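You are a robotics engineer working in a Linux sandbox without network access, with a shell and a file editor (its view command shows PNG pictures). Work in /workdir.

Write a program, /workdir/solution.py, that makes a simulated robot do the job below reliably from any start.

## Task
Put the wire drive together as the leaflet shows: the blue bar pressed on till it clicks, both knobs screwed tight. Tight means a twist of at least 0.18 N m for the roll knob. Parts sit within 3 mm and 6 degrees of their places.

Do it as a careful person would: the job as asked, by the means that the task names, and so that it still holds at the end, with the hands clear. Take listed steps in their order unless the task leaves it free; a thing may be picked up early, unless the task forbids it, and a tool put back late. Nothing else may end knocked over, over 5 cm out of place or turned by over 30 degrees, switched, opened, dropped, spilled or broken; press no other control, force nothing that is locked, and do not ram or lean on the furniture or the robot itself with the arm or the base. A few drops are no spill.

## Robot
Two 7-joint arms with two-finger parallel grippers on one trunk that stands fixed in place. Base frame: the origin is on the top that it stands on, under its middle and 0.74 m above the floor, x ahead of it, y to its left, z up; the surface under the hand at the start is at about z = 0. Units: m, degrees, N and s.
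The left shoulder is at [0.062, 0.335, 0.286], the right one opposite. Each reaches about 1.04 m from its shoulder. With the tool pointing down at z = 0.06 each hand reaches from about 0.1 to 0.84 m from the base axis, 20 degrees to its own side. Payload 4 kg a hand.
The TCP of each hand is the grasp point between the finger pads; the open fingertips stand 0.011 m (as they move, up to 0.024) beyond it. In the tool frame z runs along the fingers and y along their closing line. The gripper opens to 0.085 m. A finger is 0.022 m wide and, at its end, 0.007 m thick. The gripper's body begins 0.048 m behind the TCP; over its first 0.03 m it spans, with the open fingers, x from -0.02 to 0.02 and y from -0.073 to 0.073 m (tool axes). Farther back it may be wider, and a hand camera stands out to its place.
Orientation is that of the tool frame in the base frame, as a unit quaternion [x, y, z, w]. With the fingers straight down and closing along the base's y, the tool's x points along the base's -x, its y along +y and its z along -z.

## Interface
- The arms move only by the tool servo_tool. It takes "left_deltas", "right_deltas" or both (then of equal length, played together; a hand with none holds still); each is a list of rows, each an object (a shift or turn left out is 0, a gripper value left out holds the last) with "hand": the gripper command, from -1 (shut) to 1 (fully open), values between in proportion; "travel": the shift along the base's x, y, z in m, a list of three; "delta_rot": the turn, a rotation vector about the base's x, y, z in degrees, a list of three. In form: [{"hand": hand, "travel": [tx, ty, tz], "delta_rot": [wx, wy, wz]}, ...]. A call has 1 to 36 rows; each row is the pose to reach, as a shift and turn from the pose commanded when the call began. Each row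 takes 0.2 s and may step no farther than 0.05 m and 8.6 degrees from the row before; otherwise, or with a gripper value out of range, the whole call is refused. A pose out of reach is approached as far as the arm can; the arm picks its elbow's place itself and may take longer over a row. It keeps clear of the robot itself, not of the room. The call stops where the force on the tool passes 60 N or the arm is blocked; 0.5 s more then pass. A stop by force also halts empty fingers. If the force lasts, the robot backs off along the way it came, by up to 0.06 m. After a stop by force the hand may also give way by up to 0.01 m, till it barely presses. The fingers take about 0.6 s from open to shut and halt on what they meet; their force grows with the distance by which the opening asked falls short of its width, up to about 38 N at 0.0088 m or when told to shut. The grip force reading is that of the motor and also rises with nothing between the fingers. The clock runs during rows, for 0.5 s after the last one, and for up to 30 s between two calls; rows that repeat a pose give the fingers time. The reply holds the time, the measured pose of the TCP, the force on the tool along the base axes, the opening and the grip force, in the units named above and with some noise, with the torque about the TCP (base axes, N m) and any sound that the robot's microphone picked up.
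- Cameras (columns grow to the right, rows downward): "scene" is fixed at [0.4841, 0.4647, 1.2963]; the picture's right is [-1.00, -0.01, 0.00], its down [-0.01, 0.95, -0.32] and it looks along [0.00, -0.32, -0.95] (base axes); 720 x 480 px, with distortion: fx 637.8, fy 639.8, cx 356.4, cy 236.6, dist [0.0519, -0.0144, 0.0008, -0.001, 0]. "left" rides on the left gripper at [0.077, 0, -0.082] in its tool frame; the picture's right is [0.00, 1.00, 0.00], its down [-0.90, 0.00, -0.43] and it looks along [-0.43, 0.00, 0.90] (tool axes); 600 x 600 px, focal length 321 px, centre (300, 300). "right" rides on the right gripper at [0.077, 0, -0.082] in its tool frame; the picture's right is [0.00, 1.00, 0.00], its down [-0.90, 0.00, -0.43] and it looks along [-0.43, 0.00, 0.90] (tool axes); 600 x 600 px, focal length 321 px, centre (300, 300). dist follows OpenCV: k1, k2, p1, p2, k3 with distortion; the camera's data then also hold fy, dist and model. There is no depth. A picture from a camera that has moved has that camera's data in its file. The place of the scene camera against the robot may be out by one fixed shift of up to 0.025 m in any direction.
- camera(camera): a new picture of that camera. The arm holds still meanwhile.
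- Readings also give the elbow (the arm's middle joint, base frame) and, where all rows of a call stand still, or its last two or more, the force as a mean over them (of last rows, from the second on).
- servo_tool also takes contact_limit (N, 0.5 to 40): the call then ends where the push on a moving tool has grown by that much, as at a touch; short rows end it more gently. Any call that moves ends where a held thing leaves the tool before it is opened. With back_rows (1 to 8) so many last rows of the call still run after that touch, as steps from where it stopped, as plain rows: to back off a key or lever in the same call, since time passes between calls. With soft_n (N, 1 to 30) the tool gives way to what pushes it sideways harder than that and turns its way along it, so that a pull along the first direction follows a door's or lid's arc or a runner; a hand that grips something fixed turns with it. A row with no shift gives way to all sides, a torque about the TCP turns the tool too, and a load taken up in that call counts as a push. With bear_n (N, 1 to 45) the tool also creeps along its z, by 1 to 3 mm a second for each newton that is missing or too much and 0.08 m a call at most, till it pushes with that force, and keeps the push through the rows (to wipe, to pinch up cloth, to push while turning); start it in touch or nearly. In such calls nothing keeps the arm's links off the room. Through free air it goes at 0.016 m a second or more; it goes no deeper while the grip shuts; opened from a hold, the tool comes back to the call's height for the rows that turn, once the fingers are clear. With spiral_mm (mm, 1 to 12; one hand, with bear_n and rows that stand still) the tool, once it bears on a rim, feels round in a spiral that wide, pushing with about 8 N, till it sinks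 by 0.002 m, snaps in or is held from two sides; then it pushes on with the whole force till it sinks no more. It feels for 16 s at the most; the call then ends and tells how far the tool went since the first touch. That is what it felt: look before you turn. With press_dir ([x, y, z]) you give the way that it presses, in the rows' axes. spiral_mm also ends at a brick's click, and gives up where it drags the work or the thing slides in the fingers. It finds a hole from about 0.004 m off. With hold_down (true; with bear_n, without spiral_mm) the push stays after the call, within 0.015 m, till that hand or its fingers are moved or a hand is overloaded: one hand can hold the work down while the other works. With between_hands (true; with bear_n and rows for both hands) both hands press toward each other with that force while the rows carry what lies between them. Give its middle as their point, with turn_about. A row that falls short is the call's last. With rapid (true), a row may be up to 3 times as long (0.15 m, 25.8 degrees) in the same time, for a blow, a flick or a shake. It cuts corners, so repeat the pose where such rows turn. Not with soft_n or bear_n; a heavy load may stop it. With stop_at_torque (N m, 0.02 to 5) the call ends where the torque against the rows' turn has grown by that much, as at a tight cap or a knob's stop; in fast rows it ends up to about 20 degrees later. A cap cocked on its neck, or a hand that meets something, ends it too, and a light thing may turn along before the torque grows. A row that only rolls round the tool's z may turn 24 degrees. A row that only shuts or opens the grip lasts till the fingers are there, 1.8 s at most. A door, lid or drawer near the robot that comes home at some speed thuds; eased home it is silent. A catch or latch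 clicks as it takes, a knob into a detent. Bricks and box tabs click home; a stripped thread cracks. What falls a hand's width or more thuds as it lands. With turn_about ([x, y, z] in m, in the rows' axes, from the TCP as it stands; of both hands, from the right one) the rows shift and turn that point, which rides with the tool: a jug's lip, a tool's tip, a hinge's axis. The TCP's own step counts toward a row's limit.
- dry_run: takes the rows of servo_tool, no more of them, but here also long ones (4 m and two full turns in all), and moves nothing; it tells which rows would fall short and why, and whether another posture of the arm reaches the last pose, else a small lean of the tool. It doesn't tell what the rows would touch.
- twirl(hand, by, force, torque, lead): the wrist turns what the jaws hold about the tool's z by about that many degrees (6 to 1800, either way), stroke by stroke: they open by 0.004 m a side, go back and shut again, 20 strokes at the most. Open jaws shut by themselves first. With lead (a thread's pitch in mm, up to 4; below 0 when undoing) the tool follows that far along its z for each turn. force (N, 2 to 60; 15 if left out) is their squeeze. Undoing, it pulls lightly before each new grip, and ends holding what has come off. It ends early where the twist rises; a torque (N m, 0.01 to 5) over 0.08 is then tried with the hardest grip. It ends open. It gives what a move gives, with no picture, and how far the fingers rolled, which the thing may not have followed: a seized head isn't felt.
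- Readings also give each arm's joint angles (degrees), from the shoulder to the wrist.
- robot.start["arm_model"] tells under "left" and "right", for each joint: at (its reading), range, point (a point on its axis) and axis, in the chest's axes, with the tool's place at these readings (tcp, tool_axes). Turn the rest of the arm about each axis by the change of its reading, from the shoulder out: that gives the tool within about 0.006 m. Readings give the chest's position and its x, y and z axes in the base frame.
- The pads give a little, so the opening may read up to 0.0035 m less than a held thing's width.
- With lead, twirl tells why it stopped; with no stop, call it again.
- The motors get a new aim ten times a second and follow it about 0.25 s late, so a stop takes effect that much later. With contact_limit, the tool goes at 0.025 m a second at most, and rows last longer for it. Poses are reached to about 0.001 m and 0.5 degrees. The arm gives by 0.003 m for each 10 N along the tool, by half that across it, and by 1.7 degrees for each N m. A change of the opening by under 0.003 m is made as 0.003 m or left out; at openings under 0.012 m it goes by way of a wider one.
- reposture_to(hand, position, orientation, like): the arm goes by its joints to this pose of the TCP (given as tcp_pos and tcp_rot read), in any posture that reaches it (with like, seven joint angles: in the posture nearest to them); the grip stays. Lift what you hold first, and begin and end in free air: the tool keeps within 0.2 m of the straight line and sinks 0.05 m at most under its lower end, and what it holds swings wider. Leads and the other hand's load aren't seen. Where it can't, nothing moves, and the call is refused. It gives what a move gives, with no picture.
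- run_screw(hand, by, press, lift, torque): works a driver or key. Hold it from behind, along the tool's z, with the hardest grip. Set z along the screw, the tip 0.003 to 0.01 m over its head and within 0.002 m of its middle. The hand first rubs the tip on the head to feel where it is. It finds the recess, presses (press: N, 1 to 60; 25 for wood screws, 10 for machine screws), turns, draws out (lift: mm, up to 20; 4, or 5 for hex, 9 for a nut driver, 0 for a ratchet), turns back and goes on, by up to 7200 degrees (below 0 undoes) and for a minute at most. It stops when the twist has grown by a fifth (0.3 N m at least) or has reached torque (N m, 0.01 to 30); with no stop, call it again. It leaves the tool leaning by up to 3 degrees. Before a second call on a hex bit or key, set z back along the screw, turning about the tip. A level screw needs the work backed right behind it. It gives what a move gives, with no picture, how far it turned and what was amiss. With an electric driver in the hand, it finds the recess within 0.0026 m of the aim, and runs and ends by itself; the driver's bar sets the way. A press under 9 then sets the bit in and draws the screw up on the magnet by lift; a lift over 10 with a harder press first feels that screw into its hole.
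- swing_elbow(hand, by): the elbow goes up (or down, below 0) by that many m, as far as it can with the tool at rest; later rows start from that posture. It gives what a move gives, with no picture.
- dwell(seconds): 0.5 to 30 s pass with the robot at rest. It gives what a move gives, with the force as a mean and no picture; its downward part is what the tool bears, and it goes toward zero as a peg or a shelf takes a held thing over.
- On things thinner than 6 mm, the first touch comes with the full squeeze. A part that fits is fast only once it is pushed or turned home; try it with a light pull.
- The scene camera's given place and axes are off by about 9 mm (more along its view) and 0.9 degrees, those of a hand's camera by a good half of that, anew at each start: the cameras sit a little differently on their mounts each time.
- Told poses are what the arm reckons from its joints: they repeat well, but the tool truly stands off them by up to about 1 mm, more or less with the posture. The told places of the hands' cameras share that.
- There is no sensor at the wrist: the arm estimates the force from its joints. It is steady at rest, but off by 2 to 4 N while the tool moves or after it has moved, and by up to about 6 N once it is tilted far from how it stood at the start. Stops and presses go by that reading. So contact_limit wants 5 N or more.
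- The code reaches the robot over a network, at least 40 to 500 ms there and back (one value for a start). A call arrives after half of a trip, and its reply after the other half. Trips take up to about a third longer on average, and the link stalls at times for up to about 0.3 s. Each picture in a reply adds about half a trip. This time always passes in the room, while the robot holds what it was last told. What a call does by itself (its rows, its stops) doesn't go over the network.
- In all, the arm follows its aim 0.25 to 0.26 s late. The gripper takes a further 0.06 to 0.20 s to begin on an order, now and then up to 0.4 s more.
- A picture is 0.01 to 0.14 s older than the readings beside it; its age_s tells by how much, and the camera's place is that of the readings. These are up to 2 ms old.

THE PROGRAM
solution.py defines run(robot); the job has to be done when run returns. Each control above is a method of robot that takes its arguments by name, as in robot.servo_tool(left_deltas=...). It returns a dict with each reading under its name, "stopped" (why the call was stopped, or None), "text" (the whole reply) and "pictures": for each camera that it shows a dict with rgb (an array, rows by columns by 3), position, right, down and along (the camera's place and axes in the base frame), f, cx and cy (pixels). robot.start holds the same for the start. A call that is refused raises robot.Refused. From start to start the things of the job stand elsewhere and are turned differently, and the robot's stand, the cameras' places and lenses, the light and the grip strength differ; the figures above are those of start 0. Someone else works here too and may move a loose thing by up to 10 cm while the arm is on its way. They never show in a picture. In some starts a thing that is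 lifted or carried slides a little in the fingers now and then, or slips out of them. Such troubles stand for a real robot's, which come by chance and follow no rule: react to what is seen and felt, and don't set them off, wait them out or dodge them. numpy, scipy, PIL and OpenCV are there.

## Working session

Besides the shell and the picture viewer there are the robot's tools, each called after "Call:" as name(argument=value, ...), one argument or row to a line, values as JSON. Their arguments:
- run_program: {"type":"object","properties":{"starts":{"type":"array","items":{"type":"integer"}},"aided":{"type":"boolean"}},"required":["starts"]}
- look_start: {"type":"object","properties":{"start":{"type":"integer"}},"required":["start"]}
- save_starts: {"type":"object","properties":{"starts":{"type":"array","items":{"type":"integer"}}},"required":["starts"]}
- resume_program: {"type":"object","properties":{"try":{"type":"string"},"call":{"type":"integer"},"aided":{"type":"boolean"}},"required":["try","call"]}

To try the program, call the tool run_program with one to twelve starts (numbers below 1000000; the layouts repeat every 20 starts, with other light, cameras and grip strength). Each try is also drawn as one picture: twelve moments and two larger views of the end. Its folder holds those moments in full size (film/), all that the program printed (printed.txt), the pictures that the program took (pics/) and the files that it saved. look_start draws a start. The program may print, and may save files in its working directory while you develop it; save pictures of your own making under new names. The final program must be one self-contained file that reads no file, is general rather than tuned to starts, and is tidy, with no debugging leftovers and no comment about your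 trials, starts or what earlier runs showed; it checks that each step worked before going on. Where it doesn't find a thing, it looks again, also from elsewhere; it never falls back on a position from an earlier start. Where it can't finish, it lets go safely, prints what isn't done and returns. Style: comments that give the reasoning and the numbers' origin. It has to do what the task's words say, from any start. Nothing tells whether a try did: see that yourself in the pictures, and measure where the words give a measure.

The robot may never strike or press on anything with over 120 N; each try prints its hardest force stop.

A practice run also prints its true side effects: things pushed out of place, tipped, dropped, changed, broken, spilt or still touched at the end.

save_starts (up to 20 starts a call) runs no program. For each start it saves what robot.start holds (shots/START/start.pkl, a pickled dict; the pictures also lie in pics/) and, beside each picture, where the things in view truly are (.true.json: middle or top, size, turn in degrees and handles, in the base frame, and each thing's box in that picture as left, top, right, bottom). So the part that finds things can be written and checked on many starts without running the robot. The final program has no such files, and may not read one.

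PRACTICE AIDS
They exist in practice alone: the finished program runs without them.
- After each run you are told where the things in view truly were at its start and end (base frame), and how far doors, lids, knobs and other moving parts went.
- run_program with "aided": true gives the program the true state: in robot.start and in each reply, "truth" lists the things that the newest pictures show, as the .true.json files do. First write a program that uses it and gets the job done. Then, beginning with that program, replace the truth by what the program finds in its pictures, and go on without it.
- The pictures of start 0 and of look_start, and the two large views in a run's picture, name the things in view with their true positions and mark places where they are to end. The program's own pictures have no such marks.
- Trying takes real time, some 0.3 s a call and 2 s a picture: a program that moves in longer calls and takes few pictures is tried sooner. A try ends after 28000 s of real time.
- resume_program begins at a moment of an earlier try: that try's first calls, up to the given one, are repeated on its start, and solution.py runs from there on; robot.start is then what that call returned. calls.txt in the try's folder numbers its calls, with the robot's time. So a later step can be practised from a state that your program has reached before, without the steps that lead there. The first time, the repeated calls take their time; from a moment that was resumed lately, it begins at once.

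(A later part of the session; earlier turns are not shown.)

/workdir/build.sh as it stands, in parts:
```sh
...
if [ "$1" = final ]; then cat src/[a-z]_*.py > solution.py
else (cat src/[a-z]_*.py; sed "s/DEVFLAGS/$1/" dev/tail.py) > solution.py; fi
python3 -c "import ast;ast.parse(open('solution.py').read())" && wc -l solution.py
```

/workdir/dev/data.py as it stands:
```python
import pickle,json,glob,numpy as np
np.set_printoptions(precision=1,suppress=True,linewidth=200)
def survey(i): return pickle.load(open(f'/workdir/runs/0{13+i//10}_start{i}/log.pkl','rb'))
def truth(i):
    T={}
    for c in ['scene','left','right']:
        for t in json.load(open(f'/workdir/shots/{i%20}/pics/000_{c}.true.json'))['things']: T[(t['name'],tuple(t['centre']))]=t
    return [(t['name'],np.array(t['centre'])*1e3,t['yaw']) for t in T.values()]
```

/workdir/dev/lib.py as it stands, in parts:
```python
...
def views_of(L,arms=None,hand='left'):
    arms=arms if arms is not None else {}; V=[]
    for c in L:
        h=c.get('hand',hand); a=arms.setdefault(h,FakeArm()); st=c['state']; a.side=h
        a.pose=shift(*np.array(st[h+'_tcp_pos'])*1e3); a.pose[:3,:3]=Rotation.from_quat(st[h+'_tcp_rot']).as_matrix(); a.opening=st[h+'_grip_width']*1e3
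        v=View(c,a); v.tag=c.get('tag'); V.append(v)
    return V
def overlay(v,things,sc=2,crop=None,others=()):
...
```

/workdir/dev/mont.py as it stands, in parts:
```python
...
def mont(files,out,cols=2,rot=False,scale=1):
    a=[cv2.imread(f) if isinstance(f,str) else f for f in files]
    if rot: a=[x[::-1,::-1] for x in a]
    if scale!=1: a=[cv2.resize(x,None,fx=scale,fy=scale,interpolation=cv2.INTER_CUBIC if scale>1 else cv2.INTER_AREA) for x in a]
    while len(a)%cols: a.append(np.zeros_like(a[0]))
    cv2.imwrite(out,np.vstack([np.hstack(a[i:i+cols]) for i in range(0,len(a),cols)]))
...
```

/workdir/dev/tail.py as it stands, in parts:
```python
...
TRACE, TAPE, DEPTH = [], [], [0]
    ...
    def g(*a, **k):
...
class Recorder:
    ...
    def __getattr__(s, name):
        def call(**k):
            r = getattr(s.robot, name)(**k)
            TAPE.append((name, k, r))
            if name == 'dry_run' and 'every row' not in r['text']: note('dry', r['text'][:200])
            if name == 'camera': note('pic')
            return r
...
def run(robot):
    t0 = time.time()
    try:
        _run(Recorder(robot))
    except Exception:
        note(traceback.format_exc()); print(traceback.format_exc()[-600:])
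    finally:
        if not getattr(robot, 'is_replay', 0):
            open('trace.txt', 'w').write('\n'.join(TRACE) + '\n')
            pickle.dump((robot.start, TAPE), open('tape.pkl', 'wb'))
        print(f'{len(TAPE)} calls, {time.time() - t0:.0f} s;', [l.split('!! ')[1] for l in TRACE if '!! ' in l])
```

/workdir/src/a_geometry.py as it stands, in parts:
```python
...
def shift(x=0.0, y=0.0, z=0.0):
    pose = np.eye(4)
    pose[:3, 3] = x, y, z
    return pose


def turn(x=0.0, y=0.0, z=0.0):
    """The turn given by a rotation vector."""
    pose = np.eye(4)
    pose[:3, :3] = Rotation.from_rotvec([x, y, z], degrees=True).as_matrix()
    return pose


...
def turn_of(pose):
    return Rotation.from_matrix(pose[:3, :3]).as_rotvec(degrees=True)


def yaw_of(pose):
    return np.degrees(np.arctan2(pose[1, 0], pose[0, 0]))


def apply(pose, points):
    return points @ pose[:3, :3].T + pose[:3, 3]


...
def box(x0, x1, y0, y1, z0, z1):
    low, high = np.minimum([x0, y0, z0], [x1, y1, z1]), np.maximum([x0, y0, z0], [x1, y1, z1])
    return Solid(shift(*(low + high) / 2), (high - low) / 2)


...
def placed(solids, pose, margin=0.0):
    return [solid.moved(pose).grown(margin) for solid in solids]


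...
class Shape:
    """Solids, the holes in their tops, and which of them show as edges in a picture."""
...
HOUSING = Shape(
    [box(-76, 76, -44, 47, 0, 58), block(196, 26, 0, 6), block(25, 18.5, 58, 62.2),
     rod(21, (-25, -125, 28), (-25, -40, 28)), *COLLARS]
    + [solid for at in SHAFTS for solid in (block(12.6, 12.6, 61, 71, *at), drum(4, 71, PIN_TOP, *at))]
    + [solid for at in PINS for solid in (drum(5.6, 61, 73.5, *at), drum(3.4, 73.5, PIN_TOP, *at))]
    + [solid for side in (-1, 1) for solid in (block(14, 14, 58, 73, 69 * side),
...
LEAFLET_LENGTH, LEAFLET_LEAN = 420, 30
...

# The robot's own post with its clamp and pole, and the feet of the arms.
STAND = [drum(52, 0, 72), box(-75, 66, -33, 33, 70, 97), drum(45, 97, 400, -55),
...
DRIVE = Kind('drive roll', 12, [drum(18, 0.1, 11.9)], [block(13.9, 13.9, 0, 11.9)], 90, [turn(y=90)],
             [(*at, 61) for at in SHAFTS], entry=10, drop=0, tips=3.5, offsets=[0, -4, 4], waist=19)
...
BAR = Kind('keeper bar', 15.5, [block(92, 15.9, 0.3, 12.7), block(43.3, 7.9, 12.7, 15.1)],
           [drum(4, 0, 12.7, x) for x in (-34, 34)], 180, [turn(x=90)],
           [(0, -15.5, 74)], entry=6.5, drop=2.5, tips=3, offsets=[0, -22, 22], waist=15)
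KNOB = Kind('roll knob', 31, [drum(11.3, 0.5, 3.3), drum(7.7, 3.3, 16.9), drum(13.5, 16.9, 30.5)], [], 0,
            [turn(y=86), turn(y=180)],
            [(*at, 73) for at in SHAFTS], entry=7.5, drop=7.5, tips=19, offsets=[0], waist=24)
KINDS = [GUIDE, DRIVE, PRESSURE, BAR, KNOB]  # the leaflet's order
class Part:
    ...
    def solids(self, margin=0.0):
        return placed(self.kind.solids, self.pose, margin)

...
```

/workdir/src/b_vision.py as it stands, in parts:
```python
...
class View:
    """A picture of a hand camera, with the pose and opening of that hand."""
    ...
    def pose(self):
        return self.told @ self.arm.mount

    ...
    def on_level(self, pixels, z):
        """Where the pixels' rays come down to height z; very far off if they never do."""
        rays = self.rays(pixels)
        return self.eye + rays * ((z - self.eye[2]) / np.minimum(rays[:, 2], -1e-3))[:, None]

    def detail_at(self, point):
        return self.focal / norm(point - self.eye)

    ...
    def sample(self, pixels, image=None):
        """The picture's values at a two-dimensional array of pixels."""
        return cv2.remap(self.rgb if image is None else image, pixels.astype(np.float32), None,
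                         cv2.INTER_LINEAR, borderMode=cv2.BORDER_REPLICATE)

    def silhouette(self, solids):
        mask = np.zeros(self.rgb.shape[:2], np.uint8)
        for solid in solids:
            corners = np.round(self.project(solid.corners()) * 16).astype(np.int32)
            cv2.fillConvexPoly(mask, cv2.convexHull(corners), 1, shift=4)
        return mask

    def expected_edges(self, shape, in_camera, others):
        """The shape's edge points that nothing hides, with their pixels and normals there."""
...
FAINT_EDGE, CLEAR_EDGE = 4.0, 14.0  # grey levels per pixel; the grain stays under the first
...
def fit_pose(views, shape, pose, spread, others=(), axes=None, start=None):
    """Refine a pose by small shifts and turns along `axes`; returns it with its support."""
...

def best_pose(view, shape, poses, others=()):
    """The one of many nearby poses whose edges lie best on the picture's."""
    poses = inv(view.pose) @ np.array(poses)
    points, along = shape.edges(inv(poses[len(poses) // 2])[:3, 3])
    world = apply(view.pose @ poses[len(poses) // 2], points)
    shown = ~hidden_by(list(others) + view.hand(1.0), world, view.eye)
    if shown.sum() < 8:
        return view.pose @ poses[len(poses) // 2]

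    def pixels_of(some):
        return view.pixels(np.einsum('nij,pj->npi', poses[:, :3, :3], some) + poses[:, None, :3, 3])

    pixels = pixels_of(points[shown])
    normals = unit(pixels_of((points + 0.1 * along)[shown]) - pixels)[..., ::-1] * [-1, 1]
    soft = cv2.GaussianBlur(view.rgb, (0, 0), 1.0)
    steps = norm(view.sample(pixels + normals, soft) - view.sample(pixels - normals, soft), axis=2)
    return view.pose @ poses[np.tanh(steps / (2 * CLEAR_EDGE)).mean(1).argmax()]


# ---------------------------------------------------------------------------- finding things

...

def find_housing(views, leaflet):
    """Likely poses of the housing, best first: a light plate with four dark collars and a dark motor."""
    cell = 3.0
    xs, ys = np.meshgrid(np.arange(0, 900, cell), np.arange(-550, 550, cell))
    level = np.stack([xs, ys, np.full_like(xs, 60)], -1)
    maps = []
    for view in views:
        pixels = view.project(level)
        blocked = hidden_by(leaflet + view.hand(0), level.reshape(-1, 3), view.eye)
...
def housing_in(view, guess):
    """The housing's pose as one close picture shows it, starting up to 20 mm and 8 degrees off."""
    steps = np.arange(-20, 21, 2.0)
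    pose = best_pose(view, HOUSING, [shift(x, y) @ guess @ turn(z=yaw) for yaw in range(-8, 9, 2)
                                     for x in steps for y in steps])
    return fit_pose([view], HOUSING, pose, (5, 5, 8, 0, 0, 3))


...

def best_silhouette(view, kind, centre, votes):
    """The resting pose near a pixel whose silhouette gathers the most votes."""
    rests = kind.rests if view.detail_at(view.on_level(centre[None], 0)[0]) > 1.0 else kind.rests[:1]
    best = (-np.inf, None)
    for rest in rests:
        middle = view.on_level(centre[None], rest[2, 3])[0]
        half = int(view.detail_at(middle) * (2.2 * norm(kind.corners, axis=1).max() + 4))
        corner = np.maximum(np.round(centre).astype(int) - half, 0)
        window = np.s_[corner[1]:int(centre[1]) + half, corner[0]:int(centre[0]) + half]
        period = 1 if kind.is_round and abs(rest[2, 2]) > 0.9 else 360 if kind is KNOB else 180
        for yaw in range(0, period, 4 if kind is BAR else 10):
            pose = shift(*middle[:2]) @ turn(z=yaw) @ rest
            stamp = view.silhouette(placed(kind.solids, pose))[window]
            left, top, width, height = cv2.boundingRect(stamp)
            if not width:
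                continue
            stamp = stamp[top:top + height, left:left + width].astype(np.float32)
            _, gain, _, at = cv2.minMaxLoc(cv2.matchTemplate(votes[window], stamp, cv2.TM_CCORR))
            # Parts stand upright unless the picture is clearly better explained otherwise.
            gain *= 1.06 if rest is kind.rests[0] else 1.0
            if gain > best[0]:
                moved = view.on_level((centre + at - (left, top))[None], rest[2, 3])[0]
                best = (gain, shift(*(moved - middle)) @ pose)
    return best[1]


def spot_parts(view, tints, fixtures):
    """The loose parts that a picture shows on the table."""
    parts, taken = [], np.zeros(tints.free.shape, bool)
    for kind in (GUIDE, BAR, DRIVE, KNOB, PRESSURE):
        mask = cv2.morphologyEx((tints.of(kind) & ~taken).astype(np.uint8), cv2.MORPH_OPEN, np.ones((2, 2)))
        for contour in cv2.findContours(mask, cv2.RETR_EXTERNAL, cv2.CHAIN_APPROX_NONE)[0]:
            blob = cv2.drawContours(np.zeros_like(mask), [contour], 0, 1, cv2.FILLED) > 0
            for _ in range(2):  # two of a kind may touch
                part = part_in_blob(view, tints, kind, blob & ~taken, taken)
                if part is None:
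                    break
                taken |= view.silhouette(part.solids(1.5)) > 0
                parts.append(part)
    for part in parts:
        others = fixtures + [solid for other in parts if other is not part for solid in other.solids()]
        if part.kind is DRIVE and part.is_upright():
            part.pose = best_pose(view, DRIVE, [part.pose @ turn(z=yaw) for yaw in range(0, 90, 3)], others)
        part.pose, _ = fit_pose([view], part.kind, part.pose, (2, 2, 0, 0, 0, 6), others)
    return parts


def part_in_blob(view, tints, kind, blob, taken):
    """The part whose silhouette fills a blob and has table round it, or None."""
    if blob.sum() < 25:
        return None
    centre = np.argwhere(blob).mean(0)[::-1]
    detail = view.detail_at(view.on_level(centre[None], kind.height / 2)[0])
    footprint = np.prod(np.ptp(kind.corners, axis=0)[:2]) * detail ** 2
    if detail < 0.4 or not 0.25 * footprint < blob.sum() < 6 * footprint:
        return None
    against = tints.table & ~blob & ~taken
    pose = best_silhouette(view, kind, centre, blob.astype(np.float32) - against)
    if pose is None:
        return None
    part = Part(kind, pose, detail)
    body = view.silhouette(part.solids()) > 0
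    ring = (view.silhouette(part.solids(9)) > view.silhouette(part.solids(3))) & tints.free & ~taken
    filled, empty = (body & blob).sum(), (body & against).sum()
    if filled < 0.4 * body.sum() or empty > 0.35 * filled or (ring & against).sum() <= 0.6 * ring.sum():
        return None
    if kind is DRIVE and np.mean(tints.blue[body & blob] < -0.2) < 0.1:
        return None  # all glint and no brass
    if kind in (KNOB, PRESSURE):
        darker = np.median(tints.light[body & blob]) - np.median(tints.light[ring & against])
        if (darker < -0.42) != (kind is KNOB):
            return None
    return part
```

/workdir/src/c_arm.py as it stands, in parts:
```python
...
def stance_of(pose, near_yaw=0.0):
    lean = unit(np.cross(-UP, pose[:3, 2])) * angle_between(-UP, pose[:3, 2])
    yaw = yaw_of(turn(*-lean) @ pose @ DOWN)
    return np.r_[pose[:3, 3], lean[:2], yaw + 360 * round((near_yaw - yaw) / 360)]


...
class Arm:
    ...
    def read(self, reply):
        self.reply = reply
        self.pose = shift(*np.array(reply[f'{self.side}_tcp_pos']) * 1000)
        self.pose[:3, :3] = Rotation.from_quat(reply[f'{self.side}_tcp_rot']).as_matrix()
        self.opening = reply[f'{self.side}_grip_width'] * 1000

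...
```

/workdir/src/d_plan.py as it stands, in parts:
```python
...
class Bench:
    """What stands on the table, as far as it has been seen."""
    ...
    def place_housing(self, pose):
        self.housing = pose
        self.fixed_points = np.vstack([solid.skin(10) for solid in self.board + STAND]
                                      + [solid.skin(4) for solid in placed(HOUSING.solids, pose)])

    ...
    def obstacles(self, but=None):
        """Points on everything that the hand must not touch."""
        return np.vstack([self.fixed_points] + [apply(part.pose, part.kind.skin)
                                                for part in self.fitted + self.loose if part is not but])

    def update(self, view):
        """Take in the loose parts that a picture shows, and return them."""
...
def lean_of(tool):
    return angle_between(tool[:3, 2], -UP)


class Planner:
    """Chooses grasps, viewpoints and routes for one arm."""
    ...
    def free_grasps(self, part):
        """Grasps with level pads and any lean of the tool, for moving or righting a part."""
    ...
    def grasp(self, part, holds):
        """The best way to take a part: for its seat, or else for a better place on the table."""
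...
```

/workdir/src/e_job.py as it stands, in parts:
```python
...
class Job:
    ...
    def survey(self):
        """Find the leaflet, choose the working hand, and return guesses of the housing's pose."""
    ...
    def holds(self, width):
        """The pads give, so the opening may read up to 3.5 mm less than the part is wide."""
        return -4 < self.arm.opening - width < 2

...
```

```bash
cd /workdir; python3 - <<'E'
s=open('dev/tail.py').read()
s=s.replace("            TAPE.append((name, k, r))\n","            TAPE.append((name, k, {**r, 'pictures': {c: {**p, 'rgb': None} for c, p in r.get('pictures', {}).items()}}))\n")
s=s.replace("pickle.dump((robot.start, TAPE), open('tape.pkl', 'wb'))","pickle.dump(({**robot.start, 'pictures': {}}, TAPE, TRACE), open('log.pkl', 'wb'))")
s=s.replace("""[l.split('!! ')[1] for l in TRACE if '!! ' in l])""","""list(dict.fromkeys(l.split('!! ')[1].replace('Setback ', '') for l in TRACE if '!! ' in l)))""")
open('dev/tail.py','w').write(s)
E
cat runs/015_start0/pics/358_left.json | head -c 600; cat > dev/t_k.py <<'E'
exec(open('/workdir/dev/lib.py').read())
m,H=pickle.load(open('/tmp/cal0.pkl','rb')); lp,ll,_=pickle.load(open('/tmp/survey.pkl','rb'))[0]
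b=Bench(lp@shift(10),ll); b.place_housing(H)
class R: start=pickle.load(open(f'/workdir/shots/0/start.pkl','rb'))
arm=Arm(R,'left'); arm.mount=m; P=Planner(arm,b); tiles=[]
CAM=shift(77,0,-82); CAM[:3,:3]=Rotation.from_matrix(np.array([[0,1,0],[-.9,0,-.43],[-.43,0,.9]]).T).as_matrix()
for n in (350,352,355,358):
    j=json.load(open(f'runs/015_start0/pics/{n}_left.json')); j['rgb']=cv2.imread(f'runs/015_start0/pics/{n}_left.png')[:,:,::-1]
    v=View(j,arm); arm.pose=v.told@inv(CAM); arm.opening=37; v=View(j,arm)
    seen=b.update(v); print(stance_of(v.tool),[(p.kind.name,p.pose[:3,3],turn_of(p.pose)) for p in seen])
    p=[p for p in seen if p.kind is KNOB][0]; g=P.grasp(p,P.holds(KNOB,H@KNOB.seats[0])); print(g and stance_of(g.tool))
    tiles.append(overlay(v,[(p.kind,p.pose) for p in seen],1))
mont(tiles[:2],'pics/t.png',2)
E
python3 dev/t_k.py
```

```text
{"position": [0.7098, -0.0601, 0.2627], "right": [-0.0326, -0.9804, 0.1939], "down": [-0.9863, 0.063, 0.1527], "along": [-0.162, -0.1863, -0.9691], "f": 320.8, "cx": 300.0, "cy": 300.0, "age_s": 0.022}[ 669.   -85.5  126.5  -11.2  -16.7 -179.9] [('roll knob', array([ 702.6, -107.9,   15.5]), array([  -0., -180.,   -0.]))]
None
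[ 657.9  -77.8  164.8  -11.2  -16.7 -180. ] [('roll knob', array([ 703.3, -108.4,   15.5]), array([ -0., 180.,  -0.]))]
None
[669.7 -85.9 126.5 -11.4 -16.3 179.7] [('roll knob', array([ 702.2, -107.9,   15.5]), array([  -0., -180.,    0.]))]
None
[658.8 -77.9 164.  -11.4 -16.3 179.7] [('roll knob', array([ 703. , -108.4,   15.5]), array([  0., 180.,  -0.]))]
None
```

```bash
cd /workdir; python3 - <<'E'
s=open('src/b_vision.py').read()
a=s.index("def best_silhouette"); b=s.index("def spot_parts")
s=s[:a]+'''def best_silhouette(view, kind, rest, centre, votes):
    """Of the poses near a pixel that rest in one way, the one whose silhouette gathers most votes."""
    middle = view.on_level(centre[None], rest[2, 3])[0]
    half = int(view.detail_at(middle) * (2.2 * norm(kind.corners, axis=1).max() + 4))
    corner = np.maximum(np.round(centre).astype(int) - half, 0)
    window = np.s_[corner[1]:int(centre[1]) + half, corner[0]:int(centre[0]) + half]
    period = 1 if kind.is_round and abs(rest[2, 2]) > 0.9 else 360 if kind is KNOB else 180
    best = (0, None)
    for yaw in range(0, period, 4 if kind is BAR else 10):
        pose = shift(*middle[:2]) @ turn(z=yaw) @ rest
        stamp = view.silhouette(placed(kind.solids, pose))[window]
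        left, top, width, height = cv2.boundingRect(stamp)
        if width:
            stamp = stamp[top:top + height, left:left + width].astype(np.float32)
            _, gain, _, at = cv2.minMaxLoc(cv2.matchTemplate(votes[window], stamp, cv2.TM_CCORR))
            if gain > best[0]:
                moved = view.on_level((centre + at - (left, top))[None], rest[2, 3])[0]
                best = (gain, shift(*(moved - middle)) @ pose)
    return best


def resting_pose(view, kind, centre, votes, others):
    """How a part lies on the table: upright, unless a close picture clearly shows otherwise."""
    rests = kind.rests if view.detail_at(view.on_level(centre[None], 0)[0]) > 1.0 else kind.rests[:1]
    options = [best_silhouette(view, kind, rest, centre, votes) for rest in rests]
    most, fits = max(gain for gain, _ in options), [(-np.inf, None)]
    for gain, pose in options:
        if gain > 0.8 * most:
            upright = pose[2, 2] > 0.95
            if kind is DRIVE and upright:
                pose = best_pose(view, kind, [pose @ turn(z=yaw) for yaw in range(0, 90, 3)], others)
            pose, borne_out = fit_pose([view], kind, pose, (2, 2, 0, 0, 0, 6), others)
            fits.append((borne_out + gain / most + 0.15 * upright, pose))
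    return max(fits, key=lambda fit: fit[0])[1]


'''+s[b:]
s=s.replace("""                part = part_in_blob(view, tints, kind, blob & ~taken, taken)
""","""                others = fixtures + [solid for part in parts for solid in part.solids()]
                part = part_in_blob(view, tints, kind, blob & ~taken, taken, others)
""")
a=s.index("    for part in parts:\n        others = fixtures"); b=s.index("    return parts\n")
s=s[:a]+s[b:]
s=s.replace("def part_in_blob(view, tints, kind, blob, taken):","def part_in_blob(view, tints, kind, blob, taken, others):")
s=s.replace("pose = best_silhouette(view, kind, centre, blob.astype(np.float32) - against)","pose = resting_pose(view, kind, centre, blob.astype(np.float32) - against, others)")
open('src/b_vision.py','w').write(s)
E
sed -i 's/^    return max(fits, key=lambda fit: fit\[0\])\[1\]/    DBG and print(kind.name,[(round(f,2),p is not None and round(p[2,2],1)) for f,p in fits[1:]],[round(g\/max(most,1),2) for g,p in options])\n&/' src/b_vision.py; sed -i '1a DBG=1' dev/t_k.py; python3 dev/t_k.py; sed -i '/DBG and print/d' src/b_vision.py
```

```text
roll knob [(np.float64(2.05), np.float64(1.0)), (np.float64(1.65), np.float64(-1.0))] [0.93, 0.73, 1.0]
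[ 669.   -85.5  126.5  -11.2  -16.7 -179.9] [('roll knob', array([ 704.1, -105.9,   15.5]), array([ 0.,  0., -0.]))]
[ 700.8 -105.9   36.6   -0.   -15.   180. ]
roll knob [(np.float64(1.44), np.float64(1.0))] [1.0]
roll knob [(np.float64(2.06), np.float64(1.0)), (np.float64(1.7), np.float64(-1.0))] [0.92, 0.71, 1.0]
[ 657.9  -77.8  164.8  -11.2  -16.7 -180. ] [('roll knob', array([ 704.3, -106.1,   15.5]), array([0., 0., 0.]))]
[ 700.9 -106.1   36.6    0.   -15.  -180. ]
roll knob [(np.float64(2.04), np.float64(1.0)), (np.float64(1.62), np.float64(-1.0))] [0.94, 0.73, 1.0]
[669.7 -85.9 126.5 -11.4 -16.3 179.7] [('roll knob', array([ 704. , -105.9,   15.5]), array([0., 0., 0.]))]
[ 700.7 -105.9   36.6    0.   -15.  -180. ]
roll knob [(np.float64(1.56), np.float64(1.0))] [1.0]
roll knob [(np.float64(2.01), np.float64(1.0)), (np.float64(1.67), np.float64(-1.0))] [0.93, 0.71, 1.0]
[658.8 -77.9 164.  -11.4 -16.3 179.7] [('roll knob', array([ 704.2, -106.1,   15.5]), array([ 0.,  0., -0.]))]
[ 700.8 -106.1   36.6   -0.   -15.   180. ]
```

View /workdir/pics/t.png

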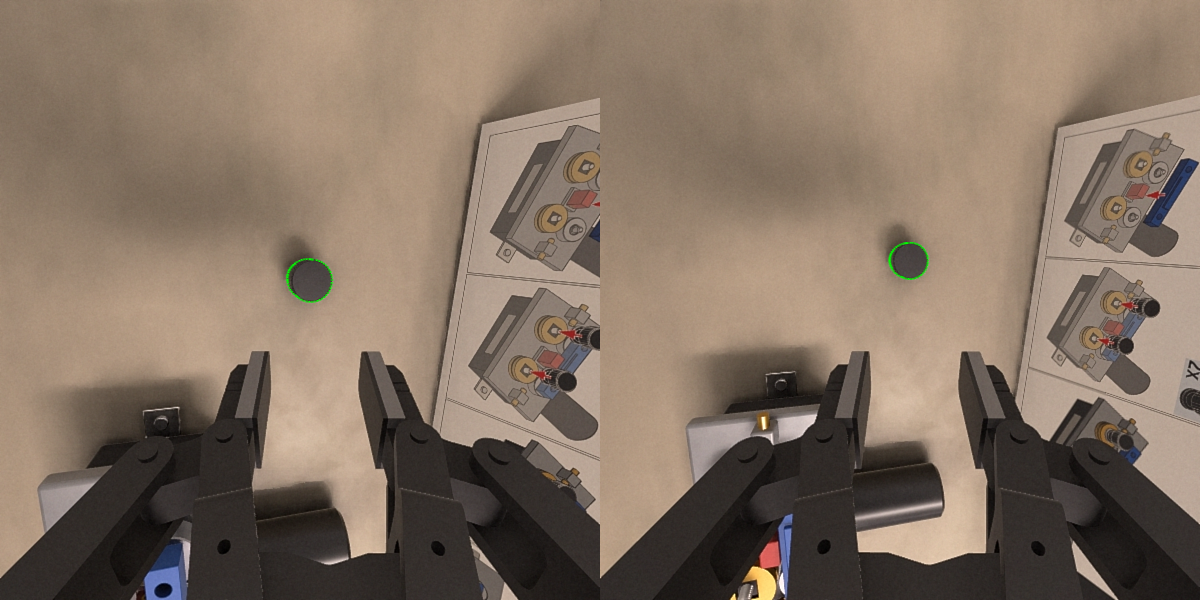

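```bash
cd /workdir; cat > dev/t_plan3.py <<'E'
exec(open('/workdir/dev/lib.py').read())
S=pickle.load(open('/tmp/survey.pkl','rb')); K={k.name:k for k in KINDS}
class R: pass
rng=np.random.default_rng(0); tot=0; bad=0; oth=0
for i in range(20):
    r=R(); r.start=pickle.load(open(f'/workdir/shots/{i}/start.pkl','rb'))
    lp,ll,H=S[i]; _,c,y=[t for t in truth(i) if t[0]=='leaflet'][0]
    tl=shift(*c[:2])@turn(z=y)@shift(0,-96.5); d=inv(lp)@tl
    b=Bench(tl,412); b.place_housing(H)
    arm,spare=sorted([Arm(r,'left'),Arm(r,'right')],key=lambda a:apply(inv(lp),a.shoulder)[1]); P=Planner(arm,b); Q=Planner(spare,b)
    b.loose=[Part(K[n],shift(*c[:2],K[n].height/2)@turn(z=y)) for n,c,y in truth(i) if n in K]
    HO={k:P.holds(k,H@k.seats[0]) for k in KINDS}; out=[]
    for part in list(b.loose):
        p0=part.pose
        for k in range(4):
            for _ in range(50):
                a=rng.uniform(0,6.28); rr=rng.uniform(50,100) if k else 0
                part.pose=shift(rr*np.cos(a),rr*np.sin(a))@p0
                ob=b.obstacles(but=part); ob=ob[:,:2]
                if not k or min(norm(ob-q[:2],axis=1).min() for q in apply(part.pose,part.kind.corners)[::3])>10: break
            g=P.grasp(part,HO[part.kind]); tot+=1
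            if g is None:
                bad+=1; o=next(Q.free_grasps(part),None); oth+=o is not None
                out.append(f"{'*' if not k else ''}{part.kind.name}{part.pose[:2,3]} r{norm(part.pose[:2,3]-arm.shoulder[:2]):.0f} other:{o and round(lean_of(o.tool))}")
        part.pose=p0
    print(i,d[:2,3],round(yaw_of(d),1),round(ll),out,flush=True)
print(tot,bad,oth)
E
timeout 560 python3 dev/t_plan3.py
```

```text
0 [2.3 7.3] -0.0 444 ['wire guide[ 692.7 -139.3] r791 other:0']
1 [10.8  5. ] -0.0 443 []
2 [6.2 5.9] 0.0 427 []
3 [18.8 -1.9] 0.0 429 []
4 [2.8 6.5] -0.0 452 []
5 [ 4.8 -2.3] 1.0 446 []
6 [ 6.1 -4.6] -0.0 448 []
7 [-0.4  8. ] 1.0 442 []
8 [6.5 4.9] 0.0 439 []
9 [18.5  0.8] 1.0 462 ['roll knob[949.  -77.5] r980 other:45']
10 [14.   5.3] -1.0 461 []
11 [16.6  8.5] 0.0 459 []
12 [36.5  5.8] 1.0 426 []
13 [-3.8 -6.4] 1.0 423 ['wire guide[688.8 -34.7] r729 other:None']
14 [ 8.9 -2. ] 0.0 442 []
15 [10.8  4.6] 1.0 427 ['roll knob[ 802.2 -183.1] r905 other:None']
16 [13.6  9.1] -0.0 438 []
17 [12.  -1.9] -1.0 430 ['wire guide[ 662.7 -131.8] r762 other:0']
18 [22.7  1.8] 1.0 466 []
19 [12.8  1.4] -1.0 444 ['wire guide[609.3 -15.2] r651 other:30', 'keeper bar[522.7 -97.9] r634 other:None']
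640 7 4
```

```bash
cd /workdir; python3 - <<'E'
s=open('src/b_vision.py').read()
a=s.index("def best_pose"); b=s.index("# ---------------------------------------------------------------------------- finding things")
s=s[:a]+'''def edge_scores(view, shape, poses, others):
    """For each of many nearby poses, how many of its edge points lie on steps in the picture."""
    middle = poses[len(poses) // 2]
    points, _, _ = view.expected_edges(shape, inv(view.pose) @ middle, others)
    normals = view.expected_edges(shape, inv(view.pose) @ middle, others)[2]
    if not len(points):
        return np.zeros(len(poses))
    in_camera = inv(view.pose) @ np.array(poses)
    pixels = view.pixels(np.einsum('nij,pj->npi', in_camera[:, :3, :3], points) + in_camera[:, None, :3, 3])
    soft = cv2.GaussianBlur(view.rgb, (0, 0), 1.0)
    steps = norm(view.sample(pixels + normals, soft) - view.sample(pixels - normals, soft), axis=2)
    return np.tanh(steps / (2 * CLEAR_EDGE)).sum(1)


def best_pose(views, shape, poses, others=()):
    """The one of many nearby poses whose edges lie best on those in the pictures."""
    return poses[np.argmax(sum(edge_scores(view, shape, poses, list(others)) for view in views))]


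'''.replace('''    points, _, _ = view.expected_edges(shape, inv(view.pose) @ middle, others)
    normals = view.expected_edges(shape, inv(view.pose) @ middle, others)[2]
''','''    points, _, normals = view.expected_edges(shape, inv(view.pose) @ middle, others)
''')+s[b:]
s=s.replace("best_pose(view, HOUSING","best_pose([view], HOUSING").replace("best_pose(view, kind","best_pose([view], kind")
a=s.index("def find_housing")
s=s[:a]+'''def trace_leaflet(views, rough):
    """The leaflet's pose from the board's edges, starting up to 40 mm off along it."""
    poses = [rough @ shift(x, y) @ turn(z=yaw) for yaw in (-1, -0.5, 0, 0.5, 1)
             for x in range(-40, 41, 2) for y in range(-12, 13, 2)]
    return best_pose(views, BOARD, poses)


'''+s[a:]
open('src/b_vision.py','w').write(s)
s=open('src/e_job.py').read()
s=s.replace("best_pose(view, kind","best_pose([view], kind")
open('src/e_job.py','w').write(s)
s=open('src/a_geometry.py').read()
s=s.replace("""# The robot's own post""","""BOARD = Shape([box(-210, 210, 0, 1, 0, 306).moved(turn(x=-LEAFLET_LEAN))])
# The robot's own post""")
open('src/a_geometry.py','w').write(s)
E
cat > dev/t_leaf3.py <<'E'
exec(open('/workdir/dev/lib.py').read())
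S=pickle.load(open('/tmp/survey.pkl','rb')); tiles=[]
for i in range(20):
    V=[v for v in views_of(survey(i)) if (v.arm.side=='right')==(i in(4,5))]; lp,ll,H=S[i]
    _,c,y=[t for t in truth(i) if t[0]=='leaflet'][0]; tl=shift(*c[:2])@turn(z=y)@shift(0,-96.5)
    t0=time.time(); p=trace_leaflet(V,lp@shift(10)); d=inv(tl)@p
    print(i,(inv(tl)@lp@shift(10))[:2,3],d[:2,3],round(yaw_of(d),1),[len(v.expected_edges(BOARD,inv(v.pose)@p,[])[0]) for v in V],round(time.time()-t0,1))
    if i in (4,12): tiles+=[overlay(v,[(BOARD,p),(BOARD,tl,(0,0,255))],1) for v in V[:2]]
mont(tiles,'pics/t.png',2)
E
python3 dev/t_leaf3.py
```

```text
0 [ 7.7 -7.3] [-4.3 -9.3] -0.5 [26, 27, 26] 0.1
1 [-0.8 -5. ] [-2.8 -3. ] -0.0 [31, 25, 28] 0.1
2 [ 3.8 -5.9] [-6.2 -1.9] 0.5 [20, 31, 22] 0.1
3 [-8.8  1.9] [-2.8  9.9] 0.5 [15, 28, 25] 0.1
4 [ 7.2 -6.5] [-8.8 -2.5] -0.0 [37, 27, 35] 0.1
5 [5.2 2.2] [-12.7   4.5] -0.0 [37, 28, 37] 0.1
6 [3.9 4.6] [3.9 6.6] -0.0 [6, 19, 30] 0.1
7 [10.3 -8.2] [0.5 3.9] -1.5 [21, 30, 18] 0.1
8 [ 3.5 -4.9] [5.5 3.1] 1.0 [25, 32, 20] 0.1
9 [-8.5 -0.7] [-4.5 -0.8] 0.0 [9, 25, 26] 0.1
10 [-3.9 -5.3] [1.9 6.8] 1.5 [34, 22, 19] 0.1
11 [-6.6 -8.5] [-4.6 -2.5] 0.5 [25, 32, 30] 0.1
12 [-26.6  -5.3] [1.5 2.2] 0.0 [22, 29, 25] 0.1
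13 [13.9  6.2] [ 6.1 18.3] -2.0 [31, 19, 17] 0.1
14 [1.1 2. ] [ 5.1 12. ] 0.5 [20, 21, 16] 0.1
15 [-0.9 -4.6] [15.1 -4.8] -0.0 [26, 33, 20] 0.1
16 [-3.6 -9.1] [-9.6  0.9] 0.5 [28, 36, 27] 0.1
17 [-2.1  1.9] [-6.2 11.8] 0.0 [11, 24, 23] 0.1
18 [-12.7  -1.6] [-8.8 -3.7] -0.5 [22, 29, 25] 0.1
19 [-2.8 -1.4] [-6.9  2.5] 0.5 [32, 26, 20] 0.1
```

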